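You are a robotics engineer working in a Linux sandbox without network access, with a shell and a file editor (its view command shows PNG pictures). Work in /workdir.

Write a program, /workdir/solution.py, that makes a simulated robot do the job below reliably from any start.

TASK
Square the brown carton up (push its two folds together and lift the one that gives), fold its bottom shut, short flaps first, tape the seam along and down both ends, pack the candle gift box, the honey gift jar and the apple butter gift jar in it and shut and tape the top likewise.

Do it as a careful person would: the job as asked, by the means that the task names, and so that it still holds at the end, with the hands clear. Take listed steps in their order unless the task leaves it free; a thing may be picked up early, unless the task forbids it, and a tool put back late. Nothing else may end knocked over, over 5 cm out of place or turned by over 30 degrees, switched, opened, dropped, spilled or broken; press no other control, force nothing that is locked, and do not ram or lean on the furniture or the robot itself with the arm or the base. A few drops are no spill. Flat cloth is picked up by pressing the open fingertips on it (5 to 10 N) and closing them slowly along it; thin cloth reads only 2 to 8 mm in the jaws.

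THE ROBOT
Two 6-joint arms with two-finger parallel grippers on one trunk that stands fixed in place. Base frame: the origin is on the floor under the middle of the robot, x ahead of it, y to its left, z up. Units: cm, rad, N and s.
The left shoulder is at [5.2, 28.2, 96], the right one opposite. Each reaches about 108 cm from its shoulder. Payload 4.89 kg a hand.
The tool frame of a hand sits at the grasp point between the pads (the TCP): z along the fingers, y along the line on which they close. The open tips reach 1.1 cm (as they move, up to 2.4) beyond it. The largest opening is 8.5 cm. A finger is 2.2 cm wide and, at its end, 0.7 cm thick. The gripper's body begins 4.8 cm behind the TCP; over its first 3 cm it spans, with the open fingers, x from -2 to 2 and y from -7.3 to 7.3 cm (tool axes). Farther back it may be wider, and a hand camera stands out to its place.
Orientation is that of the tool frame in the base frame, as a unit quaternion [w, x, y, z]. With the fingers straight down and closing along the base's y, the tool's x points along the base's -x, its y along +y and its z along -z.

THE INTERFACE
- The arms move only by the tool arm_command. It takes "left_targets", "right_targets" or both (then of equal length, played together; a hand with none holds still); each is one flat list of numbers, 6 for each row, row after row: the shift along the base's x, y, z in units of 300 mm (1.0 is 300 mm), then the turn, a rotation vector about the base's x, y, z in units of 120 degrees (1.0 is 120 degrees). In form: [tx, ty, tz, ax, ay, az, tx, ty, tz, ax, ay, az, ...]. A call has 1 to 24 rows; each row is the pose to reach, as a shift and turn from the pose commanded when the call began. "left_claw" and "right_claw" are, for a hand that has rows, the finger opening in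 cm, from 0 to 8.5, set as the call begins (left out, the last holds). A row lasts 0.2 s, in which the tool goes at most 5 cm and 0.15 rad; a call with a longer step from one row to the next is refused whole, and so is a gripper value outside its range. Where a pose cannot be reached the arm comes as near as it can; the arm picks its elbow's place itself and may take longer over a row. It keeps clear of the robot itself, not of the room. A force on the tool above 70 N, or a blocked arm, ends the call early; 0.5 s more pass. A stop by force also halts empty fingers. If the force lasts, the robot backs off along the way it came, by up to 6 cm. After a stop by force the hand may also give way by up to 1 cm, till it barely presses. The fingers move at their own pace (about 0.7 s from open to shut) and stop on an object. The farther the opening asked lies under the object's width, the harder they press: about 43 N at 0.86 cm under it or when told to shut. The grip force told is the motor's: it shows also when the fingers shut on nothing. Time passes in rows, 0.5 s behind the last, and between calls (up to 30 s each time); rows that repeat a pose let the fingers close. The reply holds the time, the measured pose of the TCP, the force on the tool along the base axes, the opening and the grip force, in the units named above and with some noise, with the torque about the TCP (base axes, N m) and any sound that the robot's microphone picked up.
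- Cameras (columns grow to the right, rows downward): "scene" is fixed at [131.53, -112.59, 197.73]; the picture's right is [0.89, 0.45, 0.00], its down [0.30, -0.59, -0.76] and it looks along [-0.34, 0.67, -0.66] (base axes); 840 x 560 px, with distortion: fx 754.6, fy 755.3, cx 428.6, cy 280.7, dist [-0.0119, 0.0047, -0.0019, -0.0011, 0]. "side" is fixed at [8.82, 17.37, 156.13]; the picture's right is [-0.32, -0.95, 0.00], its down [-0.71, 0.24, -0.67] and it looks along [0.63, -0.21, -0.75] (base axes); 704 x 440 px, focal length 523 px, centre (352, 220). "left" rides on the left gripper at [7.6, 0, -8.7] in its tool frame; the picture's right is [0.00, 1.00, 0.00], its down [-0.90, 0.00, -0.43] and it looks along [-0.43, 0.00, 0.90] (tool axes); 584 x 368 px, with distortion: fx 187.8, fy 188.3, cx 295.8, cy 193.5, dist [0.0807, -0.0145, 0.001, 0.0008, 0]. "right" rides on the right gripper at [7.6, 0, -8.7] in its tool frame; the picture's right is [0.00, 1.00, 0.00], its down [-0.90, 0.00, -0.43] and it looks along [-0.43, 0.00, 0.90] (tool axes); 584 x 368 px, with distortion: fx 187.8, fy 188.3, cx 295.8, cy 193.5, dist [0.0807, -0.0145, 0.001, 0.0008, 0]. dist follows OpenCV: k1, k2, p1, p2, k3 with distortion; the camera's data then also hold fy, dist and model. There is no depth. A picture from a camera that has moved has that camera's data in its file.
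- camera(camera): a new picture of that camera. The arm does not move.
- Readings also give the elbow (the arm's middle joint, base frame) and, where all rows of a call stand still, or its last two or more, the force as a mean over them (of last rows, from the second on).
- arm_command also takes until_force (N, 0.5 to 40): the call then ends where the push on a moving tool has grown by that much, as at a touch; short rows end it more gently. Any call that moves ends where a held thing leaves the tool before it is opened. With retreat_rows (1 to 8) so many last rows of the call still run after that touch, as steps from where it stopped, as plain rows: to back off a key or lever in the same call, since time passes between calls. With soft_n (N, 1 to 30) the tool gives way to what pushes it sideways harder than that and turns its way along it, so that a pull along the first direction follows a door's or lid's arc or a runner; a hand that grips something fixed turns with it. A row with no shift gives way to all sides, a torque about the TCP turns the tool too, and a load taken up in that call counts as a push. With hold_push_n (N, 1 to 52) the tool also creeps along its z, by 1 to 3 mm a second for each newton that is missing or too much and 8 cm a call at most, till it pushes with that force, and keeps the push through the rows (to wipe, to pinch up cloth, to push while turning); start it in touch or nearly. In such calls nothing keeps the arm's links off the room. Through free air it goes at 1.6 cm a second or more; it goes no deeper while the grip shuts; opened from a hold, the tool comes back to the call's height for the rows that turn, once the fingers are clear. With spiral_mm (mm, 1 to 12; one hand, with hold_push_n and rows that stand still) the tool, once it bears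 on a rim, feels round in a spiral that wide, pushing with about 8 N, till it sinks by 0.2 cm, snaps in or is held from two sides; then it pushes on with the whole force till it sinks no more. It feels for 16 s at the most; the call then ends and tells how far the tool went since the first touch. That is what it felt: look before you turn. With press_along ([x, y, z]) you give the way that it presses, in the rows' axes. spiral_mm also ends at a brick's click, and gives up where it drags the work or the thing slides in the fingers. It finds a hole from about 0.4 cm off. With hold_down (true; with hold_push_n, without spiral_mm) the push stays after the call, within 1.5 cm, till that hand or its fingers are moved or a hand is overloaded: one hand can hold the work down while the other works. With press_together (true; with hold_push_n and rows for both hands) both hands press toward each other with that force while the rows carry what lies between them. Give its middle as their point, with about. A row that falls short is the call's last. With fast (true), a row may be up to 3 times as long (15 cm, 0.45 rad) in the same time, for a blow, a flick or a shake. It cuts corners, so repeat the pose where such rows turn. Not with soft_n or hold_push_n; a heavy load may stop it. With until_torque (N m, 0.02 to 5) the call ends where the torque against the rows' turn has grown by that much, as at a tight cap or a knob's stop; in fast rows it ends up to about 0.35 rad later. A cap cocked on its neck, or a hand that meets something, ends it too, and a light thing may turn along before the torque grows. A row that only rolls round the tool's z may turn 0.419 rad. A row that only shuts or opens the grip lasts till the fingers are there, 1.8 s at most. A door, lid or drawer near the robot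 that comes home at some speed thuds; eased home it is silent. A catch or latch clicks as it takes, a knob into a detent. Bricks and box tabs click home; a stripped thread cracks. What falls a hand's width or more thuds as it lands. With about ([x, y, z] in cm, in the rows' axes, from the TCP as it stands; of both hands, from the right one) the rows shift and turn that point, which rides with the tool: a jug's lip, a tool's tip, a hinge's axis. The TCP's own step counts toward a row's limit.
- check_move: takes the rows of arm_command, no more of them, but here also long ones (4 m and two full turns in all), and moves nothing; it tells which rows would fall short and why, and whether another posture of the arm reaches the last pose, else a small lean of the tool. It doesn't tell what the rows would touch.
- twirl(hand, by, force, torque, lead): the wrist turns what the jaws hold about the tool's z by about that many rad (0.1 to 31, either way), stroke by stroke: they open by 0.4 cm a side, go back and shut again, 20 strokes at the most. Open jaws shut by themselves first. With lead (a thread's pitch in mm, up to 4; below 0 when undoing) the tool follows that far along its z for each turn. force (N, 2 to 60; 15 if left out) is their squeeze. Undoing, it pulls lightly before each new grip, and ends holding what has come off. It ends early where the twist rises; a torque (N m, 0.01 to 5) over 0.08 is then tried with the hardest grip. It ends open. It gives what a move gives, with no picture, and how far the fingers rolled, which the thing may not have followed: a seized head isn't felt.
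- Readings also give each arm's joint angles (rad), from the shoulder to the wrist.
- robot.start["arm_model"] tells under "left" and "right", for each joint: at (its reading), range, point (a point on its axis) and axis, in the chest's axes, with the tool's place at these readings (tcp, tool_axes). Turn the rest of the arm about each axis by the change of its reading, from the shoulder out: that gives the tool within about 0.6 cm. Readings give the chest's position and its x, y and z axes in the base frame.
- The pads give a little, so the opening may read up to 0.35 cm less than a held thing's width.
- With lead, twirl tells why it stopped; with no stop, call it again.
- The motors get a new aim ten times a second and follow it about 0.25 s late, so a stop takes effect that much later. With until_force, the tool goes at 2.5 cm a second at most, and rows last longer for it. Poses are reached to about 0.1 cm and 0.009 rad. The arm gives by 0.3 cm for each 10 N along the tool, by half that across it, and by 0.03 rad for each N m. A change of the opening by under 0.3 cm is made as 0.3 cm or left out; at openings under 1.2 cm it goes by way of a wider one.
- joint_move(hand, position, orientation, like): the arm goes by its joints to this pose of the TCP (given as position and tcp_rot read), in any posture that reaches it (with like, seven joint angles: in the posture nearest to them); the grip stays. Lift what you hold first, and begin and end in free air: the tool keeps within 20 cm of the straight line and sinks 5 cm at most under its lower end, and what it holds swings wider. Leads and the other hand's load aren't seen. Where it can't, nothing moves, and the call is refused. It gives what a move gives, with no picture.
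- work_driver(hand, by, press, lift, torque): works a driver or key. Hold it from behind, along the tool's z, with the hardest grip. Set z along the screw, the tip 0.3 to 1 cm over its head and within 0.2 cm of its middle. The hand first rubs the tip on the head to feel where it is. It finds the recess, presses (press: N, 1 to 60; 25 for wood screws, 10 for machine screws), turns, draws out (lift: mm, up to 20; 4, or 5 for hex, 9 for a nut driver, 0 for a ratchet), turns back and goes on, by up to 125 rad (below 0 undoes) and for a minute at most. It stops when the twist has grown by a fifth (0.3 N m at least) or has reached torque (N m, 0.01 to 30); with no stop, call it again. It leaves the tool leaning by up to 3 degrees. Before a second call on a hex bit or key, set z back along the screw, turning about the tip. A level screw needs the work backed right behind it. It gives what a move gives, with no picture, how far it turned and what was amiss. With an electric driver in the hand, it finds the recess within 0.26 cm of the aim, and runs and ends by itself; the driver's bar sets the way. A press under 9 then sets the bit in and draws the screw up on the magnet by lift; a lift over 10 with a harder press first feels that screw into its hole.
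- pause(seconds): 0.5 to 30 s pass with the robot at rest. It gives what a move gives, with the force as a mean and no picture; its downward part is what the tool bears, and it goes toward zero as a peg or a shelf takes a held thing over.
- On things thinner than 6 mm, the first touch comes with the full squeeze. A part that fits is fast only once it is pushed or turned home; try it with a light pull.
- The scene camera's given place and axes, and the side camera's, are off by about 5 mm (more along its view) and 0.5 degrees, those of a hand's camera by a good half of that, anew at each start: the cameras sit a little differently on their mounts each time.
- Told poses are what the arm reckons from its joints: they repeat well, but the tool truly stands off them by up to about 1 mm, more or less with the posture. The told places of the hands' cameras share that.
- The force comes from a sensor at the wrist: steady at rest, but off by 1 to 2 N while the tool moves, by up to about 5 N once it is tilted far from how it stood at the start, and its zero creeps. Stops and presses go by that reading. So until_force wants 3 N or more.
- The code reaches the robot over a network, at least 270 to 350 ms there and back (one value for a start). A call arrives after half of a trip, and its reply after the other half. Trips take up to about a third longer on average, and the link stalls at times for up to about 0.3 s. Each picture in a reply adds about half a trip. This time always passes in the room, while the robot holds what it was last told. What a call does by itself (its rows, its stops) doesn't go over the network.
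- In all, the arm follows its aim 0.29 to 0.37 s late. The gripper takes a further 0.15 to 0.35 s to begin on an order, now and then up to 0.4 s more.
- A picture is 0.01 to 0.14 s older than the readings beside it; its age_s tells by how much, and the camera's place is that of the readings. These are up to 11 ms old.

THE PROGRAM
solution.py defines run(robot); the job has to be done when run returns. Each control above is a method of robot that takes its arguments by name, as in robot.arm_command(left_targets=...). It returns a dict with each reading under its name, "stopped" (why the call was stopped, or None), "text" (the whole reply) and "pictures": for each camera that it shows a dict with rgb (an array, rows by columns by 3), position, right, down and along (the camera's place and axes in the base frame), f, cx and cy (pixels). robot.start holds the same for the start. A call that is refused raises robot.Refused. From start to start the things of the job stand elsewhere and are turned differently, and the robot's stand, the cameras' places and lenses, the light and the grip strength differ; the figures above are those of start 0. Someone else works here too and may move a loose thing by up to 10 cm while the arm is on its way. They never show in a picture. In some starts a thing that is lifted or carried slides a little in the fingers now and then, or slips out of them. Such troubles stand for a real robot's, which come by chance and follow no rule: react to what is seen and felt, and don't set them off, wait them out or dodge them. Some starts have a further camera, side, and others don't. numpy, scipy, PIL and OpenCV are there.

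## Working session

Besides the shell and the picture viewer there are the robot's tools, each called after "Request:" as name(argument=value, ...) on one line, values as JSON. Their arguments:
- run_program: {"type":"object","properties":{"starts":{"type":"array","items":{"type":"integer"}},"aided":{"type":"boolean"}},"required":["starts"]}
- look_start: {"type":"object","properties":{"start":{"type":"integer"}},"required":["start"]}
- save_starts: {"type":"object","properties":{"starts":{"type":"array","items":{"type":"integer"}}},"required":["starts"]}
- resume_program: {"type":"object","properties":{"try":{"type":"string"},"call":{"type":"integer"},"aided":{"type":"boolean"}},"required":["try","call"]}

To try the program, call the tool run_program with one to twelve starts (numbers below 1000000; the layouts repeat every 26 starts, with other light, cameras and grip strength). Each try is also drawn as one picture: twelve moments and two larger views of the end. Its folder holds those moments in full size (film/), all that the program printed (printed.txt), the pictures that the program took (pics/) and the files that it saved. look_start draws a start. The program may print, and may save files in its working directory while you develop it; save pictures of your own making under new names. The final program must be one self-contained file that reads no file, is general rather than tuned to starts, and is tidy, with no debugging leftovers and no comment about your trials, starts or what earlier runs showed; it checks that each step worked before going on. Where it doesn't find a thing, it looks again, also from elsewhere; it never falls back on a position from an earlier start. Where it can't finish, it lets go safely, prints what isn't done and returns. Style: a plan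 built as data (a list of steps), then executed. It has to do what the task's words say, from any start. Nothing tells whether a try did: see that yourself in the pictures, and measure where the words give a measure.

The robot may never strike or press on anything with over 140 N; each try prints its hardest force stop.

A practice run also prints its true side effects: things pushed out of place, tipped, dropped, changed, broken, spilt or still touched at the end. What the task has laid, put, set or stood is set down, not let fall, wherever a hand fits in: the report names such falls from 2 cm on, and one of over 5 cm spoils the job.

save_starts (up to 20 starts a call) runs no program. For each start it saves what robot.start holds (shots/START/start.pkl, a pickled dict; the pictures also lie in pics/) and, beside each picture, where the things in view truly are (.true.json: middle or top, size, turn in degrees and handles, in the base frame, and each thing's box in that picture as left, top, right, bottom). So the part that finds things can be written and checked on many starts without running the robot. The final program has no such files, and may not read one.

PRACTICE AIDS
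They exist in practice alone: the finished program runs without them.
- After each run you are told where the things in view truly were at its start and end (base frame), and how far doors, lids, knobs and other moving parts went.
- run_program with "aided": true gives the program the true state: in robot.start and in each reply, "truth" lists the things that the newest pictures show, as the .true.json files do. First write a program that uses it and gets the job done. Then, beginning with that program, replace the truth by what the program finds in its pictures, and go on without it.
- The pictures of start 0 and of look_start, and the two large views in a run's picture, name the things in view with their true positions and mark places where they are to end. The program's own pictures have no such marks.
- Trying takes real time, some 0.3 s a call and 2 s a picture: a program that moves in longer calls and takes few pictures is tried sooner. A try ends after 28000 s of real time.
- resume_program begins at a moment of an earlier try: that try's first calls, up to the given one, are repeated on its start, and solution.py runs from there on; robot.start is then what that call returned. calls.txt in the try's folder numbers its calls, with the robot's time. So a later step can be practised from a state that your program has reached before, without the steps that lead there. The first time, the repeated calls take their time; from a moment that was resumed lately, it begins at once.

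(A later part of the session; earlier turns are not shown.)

Request:
run_program(starts=[142,144,145,147,148,149,150,151,152,181,212,221])

```text
start 142: the program ran to its end; ended at 1228 s after 469 calls; force stops 0; side effects: none; picture: runs/101_start142/film.png
truly, at the start (base frame, cm): brown carton middle [80.4, -20.7, 74.2], turned -45.0 degrees; candle gift box middle [57.2, -8.6, 75.6], turned 62.0 degrees; brown carton inside top [76.8, -24.1, 81.8], turned -45.0 degrees; honey gift jar middle [65.4, 2.9, 77.0], turned 42.0 degrees; apple butter gift jar middle [43.9, -3.4, 77.0], turned -16.0 degrees; brown carton left bottom flap middle [71.5, -24.5, 74.8], turned to 0.0 degrees (shut 90.0, open 0.0); brown carton front bottom flap middle [73.7, -27.3, 74.2], turned to 0.0 degrees (shut 90.0, open 0.0); brown carton back bottom flap middle [84.2, -37.9, 75.1], turned to 0.0 degrees (shut 90.0, open 0.0); brown carton left wall middle [77.9, -18.2, 74.8], turned to 2.0 degrees (shut 90.0, open 0.0); brown carton right bottom flap middle [86.9, -40.2, 74.4], turned to -0.0 degrees (shut 90.0, open 0.0)
truly, at the end (base frame, cm): brown carton middle [69.0, -6.5, 79.7], turned -51.0 degrees; candle gift box middle [67.1, -16.3, 76.3], turned -141.0 degrees; brown carton inside top [63.0, -11.4, 74.8], turned -51.0 degrees; honey gift jar middle [65.5, -8.7, 77.4], turned 38.0 degrees; apple butter gift jar middle [59.7, -13.4, 77.4], turned -117.0 degrees; brown carton right top flap middle [67.8, -17.4, 84.9], turned to 90.5 degrees (shut 90.0, open 0.0); brown carton back top flap middle [60.4, -14.2, 85.3], turned to 90.3 degrees (shut 90.0, open 0.0); brown carton back wall middle [57.4, -16.7, 79.7], turned to 92.0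 degrees (shut 90.0, open 0.0); brown carton right wall middle [70.3, -20.2, 79.7], turned to 88.0 degrees (shut 90.0, open 0.0); brown carton front top flap middle [66.0, -9.0, 85.3], turned to 90.4 degrees (shut 90.0, open 0.0); brown carton left top flap middle [58.6, -5.8, 84.7], turned to 92.6 degrees (shut 90.0, open 0.0); brown carton right bottom flap middle [67.8, -17.4, 74.5], turned to 89.7 degrees (shut 90.0, open 0.0); brown carton back bottom flap middle [60.4, -14.2, 74.2], turned to 90.0 degrees (shut 90.0, open 0.0)
truly, parts that move: brown carton left bottom flap turns from 90 (shut) to 0 (open) degrees: 0 at the start, 0 to 148.6 on the way, 89.7 at the end; brown carton front bottom flap turns from 90 (shut) to 0 (open) degrees: 0 at the start, 0 to 90.4 on the way, 90 at the end; brown carton back bottom flap turns from 90 (shut) to 0 (open) degrees: 0 at the start, 0 to 90.4 on the way, 90 at the end; brown carton left wall turns from 90 (shut) to 0 (open) degrees: 2 at the start, 2 to 133.1 on the way, 88 at the end; brown carton right bottom flap turns from 90 (shut) to 0 (open) degrees: -0 at the start, -0.1 to 150.3 on the way, 89.7 at the end; brown carton back wall turns from 90 (shut) to 0 (open) degrees: 178 at the start, 46.9 to 178 on the way, 92 at the end; brown carton right wall turns from 90 (shut) to 0 (open) degrees: 2 at the start, 2 to 133.1 on the way, 88 at the end; brown carton back top flap turns from 90 (shut) to 0 (open) degrees: 0 at the start, -78.6 to 90.4 on the way, 90.3 at the end
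The carton is packed and taped.

start 144: the program ran to its end; ended at 1306 s after 494 calls; force stops 0; side effects: none; picture: runs/101_start144/film.png
truly, at the start (base frame, cm): brown carton middle [75.4, -15.4, 74.2], turned 32.0 degrees; candle gift box middle [68.3, 13.6, 75.6], turned 100.0 degrees; brown carton inside top [78.1, -19.6, 81.8], turned 32.0 degrees; honey gift jar middle [37.7, 12.0, 77.0], turned 108.0 degrees; apple butter gift jar middle [59.9, -4.2, 77.0], turned -141.0 degrees; brown carton left bottom flap middle [77.3, -24.9, 74.8], turned to 0.0 degrees (shut 90.0, open 0.0); brown carton front bottom flap middle [80.4, -23.4, 74.2], turned to 0.0 degrees (shut 90.0, open 0.0); brown carton left top flap middle [67.6, -9.7, 74.8], turned to 0.0 degrees (shut 90.0, open 0.0); brown carton left wall middle [72.4, -17.3, 74.8], turned to 2.0 degrees (shut 90.0, open 0.0); brown carton front top flap middle [70.4, -7.5, 74.2], turned to 0.0 degrees (shut 90.0, open 0.0); brown carton back top flap middle [83.0, 0.5, 75.1], turned to 0.0 degrees (shut 90.0, open 0.0)
truly, at the end (base frame, cm): brown carton middle [71.9, -2.0, 79.7], turned -47.0 degrees; brown carton back top flap middle [63.6, -10.0, 85.3], turned to 90.3 degrees (shut 90.0, open 0.0); brown carton right top flap middle [71.3, -12.8, 84.8], turned to 91.5 degrees (shut 90.0, open 0.0); brown carton back wall middle [60.8, -12.6, 79.7], turned to 91.0 degrees (shut 90.0, open 0.0); brown carton right wall middle [74.0, -15.5, 79.7], turned to 89.0 degrees (shut 90.0, open 0.0)
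truly, parts that move: brown carton left bottom flap turns from 90 (shut) to 0 (open) degrees: 0 at the start, 0 to 145.7 on the way, 89.7 at the end; brown carton front bottom flap turns from 90 (shut) to 0 (open) degrees: 0 at the start, 0 to 90.4 on the way, 90.3 at the end; brown carton left top flap turns from 90 (shut) to 0 (open) degrees: 0 at the start, 0 to 147.8 on the way, 90.2 at the end; brown carton left wall turns from 90 (shut) to 0 (open) degrees: 2 at the start, 2 to 133.3 on the way, 89 at the end; brown carton front top flap turns from 90 (shut) to 0 (open) degrees: 0 at the start, -80.3 to 90.3 on the way, 90.3 at the end; brown carton back top flap turns from 90 (shut) to 0 (open) degrees: 0 at the start, -78.7 to 90.4 on the way, 90.3 at the end; brown carton back bottom flap turns from 90 (shut) to 0 (open) degrees: 0 at the start, 0 to 90.4 on the way, 90 at the end; brown carton right bottom flap turns from 90 (shut) to 0 (open) degrees: -0 at the start, -0.1 to 155.4 on the way, 90 at the end
pack the apple butter gift jar: the apple butter gift jar has slipped from the left hand
The carton is packed and taped.

start 145: the program ran to its end; ended at 1233 s after 464 calls; force stops 0; side effects: none; picture: runs/101_start145/film.png
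truly, at the start (base frame, cm): brown carton middle [76.9, 4.9, 74.2], turned -40.0 degrees; candle gift box middle [61.6, 18.7, 75.6], turned 27.0 degrees; brown carton inside top [73.7, 1.1, 81.8], turned -40.0 degrees; honey gift jar middle [51.9, 1.9, 77.0], turned -176.0 degrees; apple butter gift jar middle [51.0, 13.4, 77.0], turned -29.0 degrees; brown carton left top flap middle [80.0, 14.0, 74.8], turned to 0.0 degrees (shut 90.0, open 0.0); brown carton front top flap middle [82.9, 12.1, 74.2], turned to 0.0 degrees (shut 90.0, open 0.0); brown carton left bottom flap middle [68.4, 0.3, 74.8], turned to 0.0 degrees (shut 90.0, open 0.0); brown carton left wall middle [74.2, 7.1, 74.8], turned to 2.0 degrees (shut 90.0, open 0.0); brown carton front bottom flap middle [70.9, -2.3, 74.2], turned to 0.0 degrees (shut 90.0, open 0.0); brown carton back bottom flap middle [82.3, -12.0, 75.1], turned to 0.0 degrees (shut 90.0, open 0.0)
truly, at the end (base frame, cm): brown carton middle [72.2, -0.6, 79.7], turned -47.0 degrees; candle gift box middle [70.6, -10.5, 76.3], turned -135.0 degrees; brown carton inside top [66.6, -5.8, 74.8], turned -47.0 degrees; honey gift jar middle [68.9, -3.4, 77.4], turned -132.0 degrees; apple butter gift jar middle [64.2, -7.7, 77.4], turned -126.0 degrees; brown carton back top flap middle [63.9, -8.6, 85.3], turned to 90.3 degrees (shut 90.0, open 0.0); brown carton right top flap middle [71.6, -11.3, 84.8], turned to 91.5 degrees (shut 90.0, open 0.0); brown carton back wall middle [61.1, -11.2, 79.7], turned to 91.0 degrees (shut 90.0, open 0.0); brown carton right wall middle [74.2, -14.1, 79.7], turned to 89.0 degrees (shut 90.0, open 0.0)
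truly, parts that move: brown carton left top flap turns from 90 (shut) to 0 (open) degrees: 0 at the start, 0 to 147 on the way, 90.6 at the end; brown carton front top flap turns from 90 (shut) to 0 (open) degrees: 0 at the start, -78.6 to 90.4 on the way, 90.3 at the end; brown carton left bottom flap turns from 90 (shut) to 0 (open) degrees: 0 at the start, 0 to 149.6 on the way, 89.7 at the end; brown carton left wall turns from 90 (shut) to 0 (open) degrees: 2 at the start, 2 to 133.5 on the way, 89 at the end; brown carton front bottom flap turns from 90 (shut) to 0 (open) degrees: 0 at the start, 0 to 90.4 on the way, 90 at the end; brown carton back bottom flap turns from 90 (shut) to 0 (open) degrees: 0 at the start, 0 to 90.4 on the way, 90 at the end; brown carton right bottom flap turns from 90 (shut) to 0 (open) degrees: -0 at the start, -0.1 to 149.8 on the way, 89.7 at the end; brown carton right wall turns from 90 (shut) to 0 (open) degrees: 2 at the start, 2 to 133.5 on the way, 89 at the end
The carton is packed and taped.

start 147: the program ran to its end; ended at 1189 s after 447 calls; force stops 0; side effects: none; picture: runs/101_start147/film.png
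truly, at the start (base frame, cm): brown carton middle [77.2, -8.2, 74.2], turned -56.0 degrees; candle gift box middle [53.6, 16.3, 75.6], turned -88.0 degrees; brown carton inside top [73.1, -10.9, 81.8], turned -56.0 degrees; honey gift jar middle [43.5, 8.3, 77.0], turned -163.0 degrees; apple butter gift jar middle [64.2, 10.2, 77.0], turned -156.0 degrees; brown carton back bottom flap middle [77.8, -25.8, 75.1], turned to 0.0 degrees (shut 90.0, open 0.0); brown carton left top flap middle [82.7, -0.2, 74.8], turned to 0.0 degrees (shut 90.0, open 0.0); brown carton front bottom flap middle [69.4, -13.4, 74.2], turned to 0.0 degrees (shut 90.0, open 0.0); brown carton back wall middle [85.6, -20.6, 75.1], turned to 178.0 degrees (shut 90.0, open 0.0); brown carton left bottom flap middle [67.8, -10.3, 74.8], turned to 0.0 degrees (shut 90.0, open 0.0); brown carton left wall middle [75.2, -5.3, 74.8], turned to 2.0 degrees (shut 90.0, open 0.0); brown carton front top flap middle [85.0, -2.9, 74.2], turned to 0.0 degrees (shut 90.0, open 0.0)
truly, at the end (base frame, cm): brown carton middle [72.3, -0.9, 79.7], turned -48.0 degrees; candle gift box middle [70.9, -10.0, 76.3], turned -137.0 degrees; brown carton inside top [66.6, -6.0, 74.8], turned -48.0 degrees; honey gift jar middle [69.1, -3.2, 77.4], turned -107.0 degrees; apple butter gift jar middle [63.8, -7.8, 77.4], turned 90.0 degrees; brown carton back top flap middle [64.0, -8.9, 85.3], turned to 90.3 degrees (shut 90.0, open 0.0); brown carton right top flap middle [71.6, -11.7, 84.9], turned to 90.2 degrees (shut 90.0, open 0.0); brown carton back wall middle [61.2, -11.5, 79.7], turned to 91.6 degrees (shut 90.0, open 0.0); brown carton right wall middle [74.3, -14.5, 79.7], turned to 88.4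 degrees (shut 90.0, open 0.0)
truly, parts that move: brown carton back bottom flap turns from 90 (shut) to 0 (open) degrees: 0 at the start, 0 to 90.4 on the way, 90 at the end; brown carton left top flap turns from 90 (shut) to 0 (open) degrees: 0 at the start, 0 to 149.4 on the way, 90.7 at the end; brown carton front bottom flap turns from 90 (shut) to 0 (open) degrees: 0 at the start, 0 to 90.5 on the way, 90 at the end; brown carton back wall turns from 90 (shut) to 0 (open) degrees: 178 at the start, 46.6 to 178 on the way, 91.6 at the end; brown carton left bottom flap turns from 90 (shut) to 0 (open) degrees: 0 at the start, 0 to 153.8 on the way, 90.3 at the end; brown carton left wall turns from 90 (shut) to 0 (open) degrees: 2 at the start, 2 to 133.4 on the way, 88.4 at the end; brown carton front top flap turns from 90 (shut) to 0 (open) degrees: 0 at the start, -77.5 to 90.3 on the way, 90.3 at the end; brown carton back top flap turns from 90 (shut) to 0 (open) degrees: 0 at the start, -80.1 to 90.3 on the way, 90.3 at the end
The carton is packed and taped.

start 148: the program ran to its end; ended at 1173 s after 435 calls; force stops 0; side effects: none; picture: runs/101_start148/film.png
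truly, at the start (base frame, cm): brown carton middle [72.0, -9.8, 74.2], turned -39.0 degrees; candle gift box middle [52.3, 15.0, 75.6], turned 80.0 degrees; brown carton inside top [68.8, -13.6, 81.8], turned -39.0 degrees; honey gift jar middle [37.5, 8.6, 77.0], turned 74.0 degrees; apple butter gift jar middle [46.7, 2.0, 77.0], turned -151.0 degrees; brown carton left bottom flap middle [63.6, -14.5, 74.8], turned to 0.0 degrees (shut 90.0, open 0.0); brown carton front bottom flap middle [66.0, -17.0, 74.2], turned to 0.0 degrees (shut 90.0, open 0.0); brown carton back bottom flap middle [77.6, -26.5, 75.1], turned to 0.0 degrees (shut 90.0, open 0.0); brown carton right bottom flap middle [80.6, -28.5, 74.4], turned to -0.0 degrees (shut 90.0, open 0.0); brown carton left wall middle [69.3, -7.5, 74.8], turned to 2.0 degrees (shut 90.0, open 0.0); brown carton back wall middle [83.6, -19.3, 75.1], turned to 178.0 degrees (shut 90.0, open 0.0); brown carton left top flap middle [75.0, -0.6, 74.8], turned to 0.0 degrees (shut 90.0, open 0.0); brown carton right wall middle [86.3, -21.5, 74.4], turned to 2.0 degrees (shut 90.0, open 0.0); leaflet middle [102.3, 16.4, 87.3], turned -49.0 degrees; brown carton front top flap middle [77.9, -2.5, 74.2], turned to 0.0 degrees (shut 90.0, open 0.0); brown carton back top flap middle [89.5, -12.0, 75.1], turned to 0.0 degrees (shut 90.0, open 0.0)
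truly, at the end (base frame, cm): brown carton middle [70.9, -3.2, 79.7], turned -47.0 degrees; candle gift box middle [69.4, -12.0, 76.3], turned -136.0 degrees; brown carton inside top [65.3, -8.5, 74.8], turned -47.0 degrees; honey gift jar middle [67.5, -5.2, 77.4], turned 138.0 degrees; apple butter gift jar middle [62.4, -10.3, 77.4], turned 113.0 degrees; brown carton back top flap middle [62.6, -11.2, 85.3], turned to 90.3 degrees (shut 90.0, open 0.0); brown carton right top flap middle [70.4, -13.9, 84.8], turned to 91.6 degrees (shut 90.0, open 0.0); brown carton back wall middle [59.9, -13.9, 79.7], turned to 90.7 degrees (shut 90.0, open 0.0); brown carton right wall middle [73.1, -16.7, 79.7], turned to 89.3 degrees (shut 90.0, open 0.0); brown carton front top flap middle [68.1, -5.8, 85.3], turned to 90.4 degrees (shut 90.0, open 0.0)
truly, parts that move: brown carton left bottom flap turns from 90 (shut) to 0 (open) degrees: 0 at the start, 0 to 146.5 on the way, 89.7 at the end; brown carton front bottom flap turns from 90 (shut) to 0 (open) degrees: 0 at the start, 0 to 90.4 on the way, 90 at the end; brown carton back bottom flap turns from 90 (shut) to 0 (open) degrees: 0 at the start, 0 to 90.4 on the way, 90 at the end; brown carton right bottom flap turns from 90 (shut) to 0 (open) degrees: -0 at the start, -0 to 155 on the way, 89.7 at the end; brown carton left wall turns from 90 (shut) to 0 (open) degrees: 2 at the start, 2 to 132.9 on the way, 89.3 at the end; brown carton back wall turns from 90 (shut) to 0 (open) degrees: 178 at the start, 47.1 to 178 on the way, 90.7 at the end; brown carton left top flap turns from 90 (shut) to 0 (open) degrees: 0 at the start, 0 to 152.6 on the way, 92.7 at the end; brown carton right wall turns from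 90 (shut) to 0 (open) degrees: 2 at the start, 2 to 132.9 on the way, 89.3 at the end
The carton is packed and taped.

start 149: the program ran to its end; ended at 1232 s after 456 calls; force stops 0; side effects: none; picture: runs/101_start149/film.png
truly, at the start (base frame, cm): brown carton middle [74.1, -10.8, 74.2], turned -8.0 degrees; candle gift box middle [65.9, 26.8, 75.6], turned -51.0 degrees; brown carton inside top [73.5, -15.7, 81.8], turned -8.0 degrees; honey gift jar middle [62.3, 5.5, 77.0], turned 119.0 degrees; apple butter gift jar middle [50.5, 13.0, 77.0], turned -155.0 degrees; brown carton left bottom flap middle [69.5, -19.3, 74.8], turned to 0.0 degrees (shut 90.0, open 0.0); brown carton front bottom flap middle [72.9, -20.1, 74.2], turned to 0.0 degrees (shut 90.0, open 0.0); brown carton left wall middle [70.6, -10.4, 74.8], turned to 2.0 degrees (shut 90.0, open 0.0); brown carton left top flap middle [71.8, -1.4, 74.8], turned to 0.0 degrees (shut 90.0, open 0.0); brown carton front top flap middle [75.4, -1.5, 74.2], turned to 0.0 degrees (shut 90.0, open 0.0); leaflet middle [96.2, 19.6, 87.3], turned -44.0 degrees; brown carton back bottom flap middle [87.7, -22.1, 75.1], turned to 0.0 degrees (shut 90.0, open 0.0)
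truly, at the end (base frame, cm): brown carton middle [72.1, -1.6, 79.7], turned -48.0 degrees; candle gift box middle [70.7, -11.0, 76.3], turned 44.0 degrees; brown carton inside top [66.4, -6.7, 74.8], turned -48.0 degrees; honey gift jar middle [68.9, -3.9, 77.4], turned -160.0 degrees; apple butter gift jar middle [64.1, -8.3, 77.4], turned 88.0 degrees; brown carton back top flap middle [63.7, -9.4, 85.3], turned to 90.3 degrees (shut 90.0, open 0.0); brown carton right top flap middle [71.4, -12.3, 84.8], turned to 91.4 degrees (shut 90.0, open 0.0); brown carton back wall middle [60.8, -12.0, 79.7], turned to 90.7 degrees (shut 90.0, open 0.0); brown carton right wall middle [74.0, -15.1, 79.7], turned to 89.3 degrees (shut 90.0, open 0.0)
truly, parts that move: brown carton left bottom flap turns from 90 (shut) to 0 (open) degrees: 0 at the start, 0 to 150.7 on the way, 89.7 at the end; brown carton front bottom flap turns from 90 (shut) to 0 (open) degrees: 0 at the start, 0 to 90.4 on the way, 90 at the end; brown carton left wall turns from 90 (shut) to 0 (open) degrees: 2 at the start, 2 to 134.1 on the way, 89.3 at the end; brown carton left top flap turns from 90 (shut) to 0 (open) degrees: 0 at the start, 0 to 147.5 on the way, 90.7 at the end; brown carton front top flap turns from 90 (shut) to 0 (open) degrees: 0 at the start, -79.1 to 90.4 on the way, 90.3 at the end; brown carton back bottom flap turns from 90 (shut) to 0 (open) degrees: 0 at the start, 0 to 90.4 on the way, 90 at the end; brown carton back wall turns from 90 (shut) to 0 (open) degrees: 178 at the start, 45.9 to 178 on the way, 90.7 at the end; brown carton back top flap turns from 90 (shut) to 0 (open) degrees: 0 at the start, -79.9 to 90.4 on the way, 90.3 at the end
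The carton is packed and taped.

start 150: the program ran to its end; ended at 1312 s after 484 calls; force stops 0; side effects: none; picture: runs/101_start150/film.png
truly, at the start (base frame, cm): brown carton middle [76.7, -18.7, 74.2], turned -45.0 degrees; candle gift box middle [64.8, 11.7, 75.6], turned 151.0 degrees; brown carton inside top [73.2, -22.2, 81.8], turned -45.0 degrees; honey gift jar middle [75.9, 4.7, 77.0], turned 125.0 degrees; apple butter gift jar middle [63.5, -0.8, 77.0], turned 89.0 degrees; brown carton left top flap middle [80.6, -9.9, 74.8], turned to 0.0 degrees (shut 90.0, open 0.0); brown carton back bottom flap middle [80.7, -36.0, 75.1], turned to 0.0 degrees (shut 90.0, open 0.0); brown carton right bottom flap middle [83.4, -38.2, 74.4], turned to -0.0 degrees (shut 90.0, open 0.0); brown carton front bottom flap middle [70.1, -25.4, 74.2], turned to 0.0 degrees (shut 90.0, open 0.0); brown carton front top flap middle [83.4, -12.1, 74.2], turned to 0.0 degrees (shut 90.0, open 0.0); brown carton left wall middle [74.2, -16.3, 74.8], turned to 2.0 degrees (shut 90.0, open 0.0); brown carton left bottom flap middle [67.9, -22.6, 74.8], turned to 0.0 degrees (shut 90.0, open 0.0); brown carton back wall middle [87.3, -29.3, 75.1], turned to 178.0 degrees (shut 90.0, open 0.0); brown carton right wall middle [89.8, -31.8, 74.4], turned to 2.0 degrees (shut 90.0, open 0.0)
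truly, at the end (base frame, cm): brown carton middle [70.1, -4.6, 79.7], turned -46.0 degrees; candle gift box middle [68.9, -13.9, 76.3], turned -134.0 degrees; brown carton inside top [64.6, -10.0, 74.8], turned -46.0 degrees; honey gift jar middle [66.9, -7.0, 77.4], turned -109.0 degrees; apple butter gift jar middle [61.9, -11.9, 77.4], turned -28.0 degrees; brown carton back top flap middle [62.1, -12.9, 85.3], turned to 90.2 degrees (shut 90.0, open 0.0); brown carton right top flap middle [69.8, -15.4, 84.9], turned to 90.5 degrees (shut 90.0, open 0.0); brown carton back wall middle [59.4, -15.6, 79.7], turned to 91.3 degrees (shut 90.0, open 0.0); brown carton right wall middle [72.6, -18.1, 79.7], turned to 88.7 degrees (shut 90.0, open 0.0); brown carton front top flap middle [67.4, -7.3, 85.3], turned to 90.3 degrees (shut 90.0, open 0.0); brown carton left top flap middle [59.7, -4.8, 84.8], turned to 91.0 degrees (shut 90.0, open 0.0)
truly, parts that move: brown carton left top flap turns from 90 (shut) to 0 (open) degrees: 0 at the start, 0 to 150 on the way, 91 at the end; brown carton back bottom flap turns from 90 (shut) to 0 (open) degrees: 0 at the start, 0 to 90.4 on the way, 90 at the end; brown carton right bottom flap turns from 90 (shut) to 0 (open) degrees: -0 at the start, -0.1 to 147.5 on the way, 89.7 at the end; brown carton front bottom flap turns from 90 (shut) to 0 (open) degrees: 0 at the start, 0 to 90.4 on the way, 90 at the end; brown carton front top flap turns from 90 (shut) to 0 (open) degrees: 0 at the start, -79.3 to 90.4 on the way, 90.3 at the end; brown carton left wall turns from 90 (shut) to 0 (open) degrees: 2 at the start, 2 to 134.3 on the way, 88.7 at the end; brown carton left bottom flap turns from 90 (shut) to 0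 (open) degrees: 0 at the start, 0 to 152.7 on the way, 89.9 at the end; brown carton back wall turns from 90 (shut) to 0 (open) degrees: 178 at the start, 45.7 to 178 on the way, 91.3 at the end
pack the candle gift box: the candle gift box is no longer under the hand
The carton is packed and taped.

start 151: the program ran to its end; ended at 1218 s after 456 calls; force stops 0; side effects: none; picture: runs/101_start151/film.png
truly, at the start (base frame, cm): brown carton middle [75.1, -7.6, 74.2], turned -32.0 degrees; candle gift box middle [46.5, 1.1, 75.6], turned -67.0 degrees; brown carton inside top [72.5, -11.8, 81.8], turned -32.0 degrees; honey gift jar middle [63.6, 24.0, 77.0], turned -42.0 degrees; apple butter gift jar middle [52.0, 9.4, 77.0], turned 129.0 degrees; brown carton left bottom flap middle [67.3, -13.3, 74.8], turned to 0.0 degrees (shut 90.0, open 0.0); brown carton front bottom flap middle [70.1, -15.5, 74.2], turned to 0.0 degrees (shut 90.0, open 0.0); brown carton back bottom flap middle [82.7, -23.5, 75.1], turned to 0.0 degrees (shut 90.0, open 0.0); brown carton left wall middle [72.2, -5.7, 74.8], turned to 2.0 degrees (shut 90.0, open 0.0); brown carton right bottom flap middle [85.9, -25.1, 74.4], turned to -0.0 degrees (shut 90.0, open 0.0); brown carton back wall middle [87.8, -15.6, 75.1], turned to 178.0 degrees (shut 90.0, open 0.0)
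truly, at the end (base frame, cm): brown carton middle [71.6, -2.3, 79.7], turned -50.0 degrees; candle gift box middle [70.0, -12.0, 76.3], turned 41.0 degrees; brown carton inside top [65.7, -7.3, 74.8], turned -50.0 degrees; honey gift jar middle [68.2, -4.7, 77.4], turned -3.0 degrees; apple butter gift jar middle [63.2, -8.8, 77.4], turned -12.0 degrees; brown carton back top flap middle [63.1, -10.2, 85.3], turned to 90.3 degrees (shut 90.0, open 0.0); brown carton right top flap middle [70.6, -13.2, 84.8], turned to 91.1 degrees (shut 90.0, open 0.0); brown carton back wall middle [60.2, -12.6, 79.7], turned to 91.8 degrees (shut 90.0, open 0.0); brown carton right wall middle [73.1, -16.0, 79.7], turned to 88.2 degrees (shut 90.0, open 0.0)
truly, parts that move: brown carton left bottom flap turns from 90 (shut) to 0 (open) degrees: 0 at the start, 0 to 149 on the way, 89.7 at the end; brown carton front bottom flap turns from 90 (shut) to 0 (open) degrees: 0 at the start, 0 to 90.4 on the way, 90 at the end; brown carton back bottom flap turns from 90 (shut) to 0 (open) degrees: 0 at the start, 0 to 90.4 on the way, 90 at the end; brown carton left wall turns from 90 (shut) to 0 (open) degrees: 2 at the start, 2 to 134.4 on the way, 88.2 at the end; brown carton right bottom flap turns from 90 (shut) to 0 (open) degrees: -0 at the start, -0.1 to 151.3 on the way, 89.7 at the end; brown carton back wall turns from 90 (shut) to 0 (open) degrees: 178 at the start, 45.6 to 178 on the way, 91.8 at the end; brown carton right wall turns from 90 (shut) to 0 (open) degrees: 2 at the start, 2 to 134.4 on the way, 88.2 at the end; brown carton left top flap turns from 90 (shut) to 0 (open) degrees: 0 at the start, 0 to 150.3 on the way, 91.3 at the end
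The carton is packed and taped.

start 152: the program ran to its end; ended at 1209 s after 470 calls; force stops 0; side effects: none; picture: runs/101_start152/film.png
truly, at the start (base frame, cm): brown carton middle [80.0, -13.8, 74.2], turned -50.0 degrees; candle gift box middle [68.2, 12.0, 75.6], turned -73.0 degrees; brown carton inside top [76.1, -17.0, 81.8], turned -50.0 degrees; honey gift jar middle [60.7, 3.6, 77.0], turned 127.0 degrees; apple butter gift jar middle [50.9, 4.9, 77.0], turned -138.0 degrees; brown carton front bottom flap middle [72.7, -19.8, 74.2], turned to 0.0 degrees (shut 90.0, open 0.0); brown carton back bottom flap middle [82.3, -31.4, 75.1], turned to 0.0 degrees (shut 90.0, open 0.0); brown carton left bottom flap middle [70.8, -16.9, 74.8], turned to 0.0 degrees (shut 90.0, open 0.0); brown carton right bottom flap middle [84.9, -33.8, 74.4], turned to -0.0 degrees (shut 90.0, open 0.0); brown carton back wall middle [89.5, -25.4, 75.1], turned to 178.0 degrees (shut 90.0, open 0.0); brown carton left wall middle [77.7, -11.1, 74.8], turned to 2.0 degrees (shut 90.0, open 0.0); brown carton right wall middle [91.8, -28.1, 74.4], turned to 2.0 degrees (shut 90.0, open 0.0)
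truly, at the end (base frame, cm): brown carton middle [70.6, -4.2, 79.7], turned -47.0 degrees; candle gift box middle [69.7, -13.5, 76.3], turned -135.0 degrees; honey gift jar middle [67.6, -6.6, 77.4], turned -168.0 degrees; apple butter gift jar middle [62.5, -11.5, 77.4], turned 106.0 degrees; brown carton back top flap middle [62.5, -12.4, 85.3], turned to 90.3 degrees (shut 90.0, open 0.0); brown carton right top flap middle [70.2, -15.0, 84.8], turned to 91.7 degrees (shut 90.0, open 0.0); brown carton back wall middle [59.7, -15.0, 79.7], turned to 91.3 degrees (shut 90.0, open 0.0); brown carton right wall middle [72.9, -17.8, 79.7], turned to 88.7 degrees (shut 90.0, open 0.0); brown carton front top flap middle [67.9, -6.9, 85.3], turned to 90.3 degrees (shut 90.0, open 0.0); brown carton left top flap middle [60.2, -4.2, 84.9], turned to 90.5 degrees (shut 90.0, open 0.0)
truly, parts that move: brown carton front bottom flap turns from 90 (shut) to 0 (open) degrees: 0 at the start, 0 to 90.4 on the way, 90 at the end; brown carton back bottom flap turns from 90 (shut) to 0 (open) degrees: 0 at the start, 0 to 90.4 on the way, 90 at the end; brown carton left bottom flap turns from 90 (shut) to 0 (open) degrees: 0 at the start, 0 to 148.6 on the way, 89.7 at the end; brown carton right bottom flap turns from 90 (shut) to 0 (open) degrees: -0 at the start, -0.1 to 150.8 on the way, 89.7 at the end; brown carton back wall turns from 90 (shut) to 0 (open) degrees: 178 at the start, 47.6 to 178 on the way, 91.3 at the end; brown carton left wall turns from 90 (shut) to 0 (open) degrees: 2 at the start, 2 to 132.4 on the way, 88.7 at the end; brown carton right wall turns from 90 (shut) to 0 (open) degrees: 2 at the start, 2 to 132.4 on the way, 88.7 at the end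; brown carton right top flap turns from 90 (shut) to 0 (open) degrees: -0 at the start, -0 to 151 on the way, 91.7 at the end
pack the candle gift box: the candle gift box is no longer under the hand
The carton is packed and taped.

start 181: the program ran to its end; ended at 1446 s after 547 calls; force stops 0; side effects: none; picture: runs/101_start181/film.png
truly, at the start (base frame, cm): brown carton middle [82.4, -13.8, 74.2], turned -56.0 degrees; candle gift box middle [82.5, 15.8, 75.6], turned -37.0 degrees; brown carton inside top [78.3, -16.5, 81.8], turned -56.0 degrees; honey gift jar middle [63.2, -3.2, 77.0], turned -34.0 degrees; apple butter gift jar middle [66.0, 6.6, 77.0], turned -51.0 degrees; brown carton left bottom flap middle [73.0, -15.9, 74.8], turned to 0.0 degrees (shut 90.0, open 0.0); brown carton front bottom flap middle [74.6, -19.0, 74.2], turned to 0.0 degrees (shut 90.0, open 0.0); brown carton back bottom flap middle [83.1, -31.4, 75.1], turned to 0.0 degrees (shut 90.0, open 0.0); brown carton right bottom flap middle [85.4, -34.1, 74.4], turned to -0.0 degrees (shut 90.0, open 0.0); brown carton left wall middle [80.4, -10.9, 74.8], turned to 2.0 degrees (shut 90.0, open 0.0); brown carton left top flap middle [87.8, -5.8, 74.8], turned to 0.0 degrees (shut 90.0, open 0.0)
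truly, at the end (base frame, cm): brown carton middle [71.4, -1.8, 79.7], turned -49.0 degrees; candle gift box middle [69.9, -11.3, 76.3], turned 43.0 degrees; brown carton inside top [65.7, -6.9, 74.8], turned -49.0 degrees; apple butter gift jar middle [62.7, -8.7, 77.4], turned 113.0 degrees; brown carton back top flap middle [63.0, -9.7, 85.3], turned to 90.3 degrees (shut 90.0, open 0.0); brown carton right top flap middle [70.6, -12.6, 84.9], turned to 90.5 degrees (shut 90.0, open 0.0); brown carton back wall middle [60.1, -12.2, 79.7], turned to 91.4 degrees (shut 90.0, open 0.0); brown carton right wall middle [73.2, -15.4, 79.7], turned to 88.6 degrees (shut 90.0, open 0.0)
truly, parts that move: brown carton left bottom flap turns from 90 (shut) to 0 (open) degrees: 0 at the start, 0 to 147.5 on the way, 89.7 at the end; brown carton front bottom flap turns from 90 (shut) to 0 (open) degrees: 0 at the start, 0 to 90.4 on the way, 90 at the end; brown carton back bottom flap turns from 90 (shut) to 0 (open) degrees: 0 at the start, 0 to 90.4 on the way, 90 at the end; brown carton right bottom flap turns from 90 (shut) to 0 (open) degrees: -0 at the start, -0.1 to 150.8 on the way, 89.7 at the end; brown carton left wall turns from 90 (shut) to 0 (open) degrees: 2 at the start, 2 to 134.1 on the way, 88.6 at the end; brown carton left top flap turns from 90 (shut) to 0 (open) degrees: 0 at the start, 0 to 150.9 on the way, 91.6 at the end; brown carton back wall turns from 90 (shut) to 0 (open) degrees: 178 at the start, 45.9 to 178 on the way, 91.4 at the end; brown carton right wall turns from 90 (shut) to 0 (open) degrees: 2 at the start, 2 to 134.1 on the way, 88.6 at the end
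The carton is packed and taped.

start 212: the program ran to its end; ended at 1376 s after 489 calls; force stops 0; side effects: none; picture: runs/101_start212/film.png
truly, at the start (base frame, cm): brown carton middle [38.5, -50.5, 74.2], turned -88.0 degrees; candle gift box middle [45.9, -13.2, 75.6], turned -161.0 degrees; brown carton inside top [33.5, -50.7, 81.8], turned -88.0 degrees; honey gift jar middle [47.9, -29.1, 77.0], turned 128.0 degrees; apple butter gift jar middle [35.1, -27.9, 77.0], turned 146.0 degrees; brown carton back top flap middle [48.4, -65.2, 75.1], turned to 0.0 degrees (shut 90.0, open 0.0); brown carton back wall middle [39.0, -65.5, 75.1], turned to 178.0 degrees (shut 90.0, open 0.0); brown carton right wall middle [39.2, -69.0, 74.4], turned to 2.0 degrees (shut 90.0, open 0.0); brown carton front top flap middle [47.9, -50.2, 74.2], turned to 0.0 degrees (shut 90.0, open 0.0); brown carton left top flap middle [47.4, -46.7, 74.8], turned to 0.0 degrees (shut 90.0, open 0.0); brown carton left wall middle [38.4, -47.0, 74.8], turned to 2.0 degrees (shut 90.0, open 0.0); brown carton back bottom flap middle [29.7, -65.9, 75.1], turned to 0.0 degrees (shut 90.0, open 0.0); brown carton right bottom flap middle [30.2, -69.4, 74.4], turned to -0.0 degrees (shut 90.0, open 0.0); leaflet middle [74.7, -66.3, 87.3], turned -81.0 degrees; brown carton front bottom flap middle [29.1, -50.9, 74.2], turned to 0.0 degrees (shut 90.0, open 0.0); brown carton left bottom flap middle [29.4, -47.4, 74.8], turned to 0.0 degrees (shut 90.0, open 0.0)
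truly, at the end (base frame, cm): brown carton middle [60.5, -7.3, 79.7], turned -53.0 degrees; candle gift box middle [57.4, -16.7, 76.3], turned -142.0 degrees; brown carton inside top [54.4, -11.9, 74.8], turned -53.0 degrees; honey gift jar middle [56.6, -9.4, 77.4], turned 145.0 degrees; apple butter gift jar middle [52.1, -13.0, 77.4], turned -76.0 degrees; brown carton right top flap middle [58.9, -18.1, 84.9], turned to 90.5 degrees (shut 90.0, open 0.0); brown carton back top flap middle [51.6, -14.7, 85.3], turned to 90.2 degrees (shut 90.0, open 0.0); brown carton right wall middle [61.3, -21.1, 79.7], turned to 87.8 degrees (shut 90.0, open 0.0); brown carton back wall middle [48.6, -17.0, 79.7], turned to 92.2 degrees (shut 90.0, open 0.0); brown carton front top flap middle [57.5, -9.6, 85.3], turned to 90.4 degrees (shut 90.0, open 0.0); leaflet middle [74.7, -66.3, 87.3], turned -81.0 degrees; brown carton right bottom flap middle [58.9, -18.1, 74.5], turned to 89.7 degrees (shut 90.0, open 0.0); brown carton left top flap middle [50.2, -6.2, 84.7], turned to 92.6 degrees (shut 90.0, open 0.0); brown carton back bottom flap middle [51.6, -14.7, 74.2], turned to 90.0 degrees (shut 90.0, open 0.0)
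truly, parts that move: brown carton back top flap turns from 90 (shut) to 0 (open) degrees: 0 at the start, -80.6 to 90.3 on the way, 90.2 at the end; brown carton back wall turns from 90 (shut) to 0 (open) degrees: 178 at the start, 46.1 to 178 on the way, 92.2 at the end; brown carton right wall turns from 90 (shut) to 0 (open) degrees: 2 at the start, 2 to 134 on the way, 87.8 at the end; brown carton front top flap turns from 90 (shut) to 0 (open) degrees: 0 at the start, -80.2 to 90.4 on the way, 90.4 at the end; brown carton left top flap turns from 90 (shut) to 0 (open) degrees: 0 at the start, 0 to 152.4 on the way, 92.6 at the end; brown carton left wall turns from 90 (shut) to 0 (open) degrees: 2 at the start, 2 to 133.9 on the way, 87.8 at the end; brown carton back bottom flap turns from 90 (shut) to 0 (open) degrees: 0 at the start, 0 to 90.3 on the way, 90 at the end; brown carton right bottom flap turns from 90 (shut) to 0 (open) degrees: -0 at the start, -0 to 147.7 on the way, 89.7 at the end
The carton is packed and taped.

start 221: the program ran to its end; ended at 1394 s after 527 calls; force stops 0; side effects: none; picture: runs/101_start221/film.png
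truly, at the start (base frame, cm): brown carton middle [36.3, -54.7, 74.2], turned -90.0 degrees; candle gift box middle [60.2, -21.0, 75.6], turned -92.0 degrees; brown carton inside top [31.3, -54.7, 81.8], turned -90.0 degrees; honey gift jar middle [47.4, -32.5, 77.0], turned 12.0 degrees; apple butter gift jar middle [38.7, -28.5, 77.0], turned 140.0 degrees; brown carton left top flap middle [45.3, -51.2, 74.8], turned to 0.0 degrees (shut 90.0, open 0.0); brown carton left wall middle [36.3, -51.2, 74.8], turned to 2.0 degrees (shut 90.0, open 0.0); brown carton front top flap middle [45.7, -54.8, 74.2], turned to 0.0 degrees (shut 90.0, open 0.0); brown carton back top flap middle [45.6, -69.8, 75.1], turned to 0.0 degrees (shut 90.0, open 0.0); brown carton back wall middle [36.2, -69.7, 75.1], turned to 178.0 degrees (shut 90.0, open 0.0); brown carton left bottom flap middle [27.3, -51.2, 74.8], turned to 0.0 degrees (shut 90.0, open 0.0); brown carton front bottom flap middle [26.9, -54.7, 74.2], turned to 0.0 degrees (shut 90.0, open 0.0); brown carton right top flap middle [45.2, -73.3, 74.4], turned to -0.0 degrees (shut 90.0, open 0.0); brown carton right wall middle [36.2, -73.3, 74.4], turned to 2.0 degrees (shut 90.0, open 0.0); brown carton back bottom flap middle [26.9, -69.7, 75.1], turned to 0.0 degrees (shut 90.0, open 0.0); brown carton right bottom flap middle [27.2, -73.2, 74.4], turned to -0.0 degrees (shut 90.0, open 0.0)
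truly, at the end (base frame, cm): brown carton middle [63.8, -10.9, 79.7], turned -56.0 degrees; brown carton right top flap middle [61.5, -21.4, 84.9], turned to 90.0 degrees (shut 90.0, open 0.0); brown carton back top flap middle [54.3, -17.4, 85.3], turned to 90.3 degrees (shut 90.0, open 0.0); brown carton right wall middle [63.6, -24.5, 79.7], turned to 89.2 degrees (shut 90.0, open 0.0); brown carton back wall middle [51.1, -19.5, 79.7], turned to 90.8 degrees (shut 90.0, open 0.0); brown carton front top flap middle [60.6, -13.0, 85.3], turned to 90.3 degrees (shut 90.0, open 0.0); brown carton left top flap middle [53.4, -9.0, 84.8], turned to 92.3 degrees (shut 90.0, open 0.0)
truly, parts that move: brown carton left top flap turns from 90 (shut) to 0 (open) degrees: 0 at the start, 0 to 152.1 on the way, 92.3 at the end; brown carton left wall turns from 90 (shut) to 0 (open) degrees: 2 at the start, 2 to 133.6 on the way, 89.2 at the end; brown carton front top flap turns from 90 (shut) to 0 (open) degrees: 0 at the start, -79.8 to 90.3 on the way, 90.3 at the end; brown carton back top flap turns from 90 (shut) to 0 (open) degrees: 0 at the start, -79.3 to 90.4 on the way, 90.3 at the end; brown carton back wall turns from 90 (shut) to 0 (open) degrees: 178 at the start, 46.4 to 178 on the way, 90.8 at the end; brown carton left bottom flap turns from 90 (shut) to 0 (open) degrees: 0 at the start, 0 to 155.2 on the way, 91.1 at the end; brown carton front bottom flap turns from 90 (shut) to 0 (open) degrees: 0 at the start, 0 to 90.4 on the way, 90 at the end; brown carton right top flap turns from 90 (shut) to 0 (open) degrees: -0 at the start, -0 to 147 on the way, 90 at the end
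tape the top: the tape gun has slipped from the right hand
The carton is packed and taped.
```

```bash
cd /workdir; cat tmp/ends2.py | head -30; python3 tmp/ends2.py 101
```

```text
# ends2.py prefix: sheets of the bottom tape (bot.png), the top tape (top.png) and the packed gifts (in.png)
import sys,glob,json,os,cv2,numpy as np
def num(f): return int(os.path.basename(f).split('_')[0])
def pos(f): return np.array(json.load(open(f[:-4]+'.json'))['position'])
def tile(d,f,box=(20,280,170,420)):
    im=cv2.imread(f)[box[0]:box[1],box[2]:box[3]].copy()
    cv2.putText(im,os.path.basename(d)[9:]+':'+str(num(f)),(2,14),0,.45,(0,255,255),1); return im
def sheet(name,rows,n):
    while len(rows)%n: rows.append(rows[0]*0)
    cv2.imwrite('/workdir/tmp/'+name,np.vstack([np.hstack(rows[i:i+n]) for i in range(0,len(rows),n)]))
bot,top,ins=[],[],[]
for d in [d for a in sys.argv[1:] for d in sorted(glob.glob('/workdir/runs/%s*'%a))]:
    fs=sorted(glob.glob(d+'/pics/*.png'),key=num)
    pairs=[(a,b) for a,b in zip(fs,fs[1:]) if 'left' in a[-9:] and 'right' in b[-10:] and num(b)-num(a)<=2 and abs(pos(a)[2]-pos(b)[2])<1.5 and 35<np.linalg.norm(pos(a)-pos(b))<75 and pos(a)[2]<118]
    gaps=[i for i in range(1,len(pairs)) if num(pairs[i][0])-num(pairs[i-1][0])>70 and 105.5<pos(pairs[i-1][0])[2]<110 and i>3]
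    bot.append(np.hstack([tile(d,f) for f in pairs[gaps[0]]])); top.append(np.hstack([tile(d,f) for f in pairs[-1]]))
    last=[p for p in pairs if 102.6<pos(p[0])[2]<106][-1]
    ins.append(tile(d,fs[fs.index(last[0])-1],(40,300,140,460)))
sheet('bot.png',bot,3); sheet('top.png',top,3); sheet('in.png',ins,4)
```

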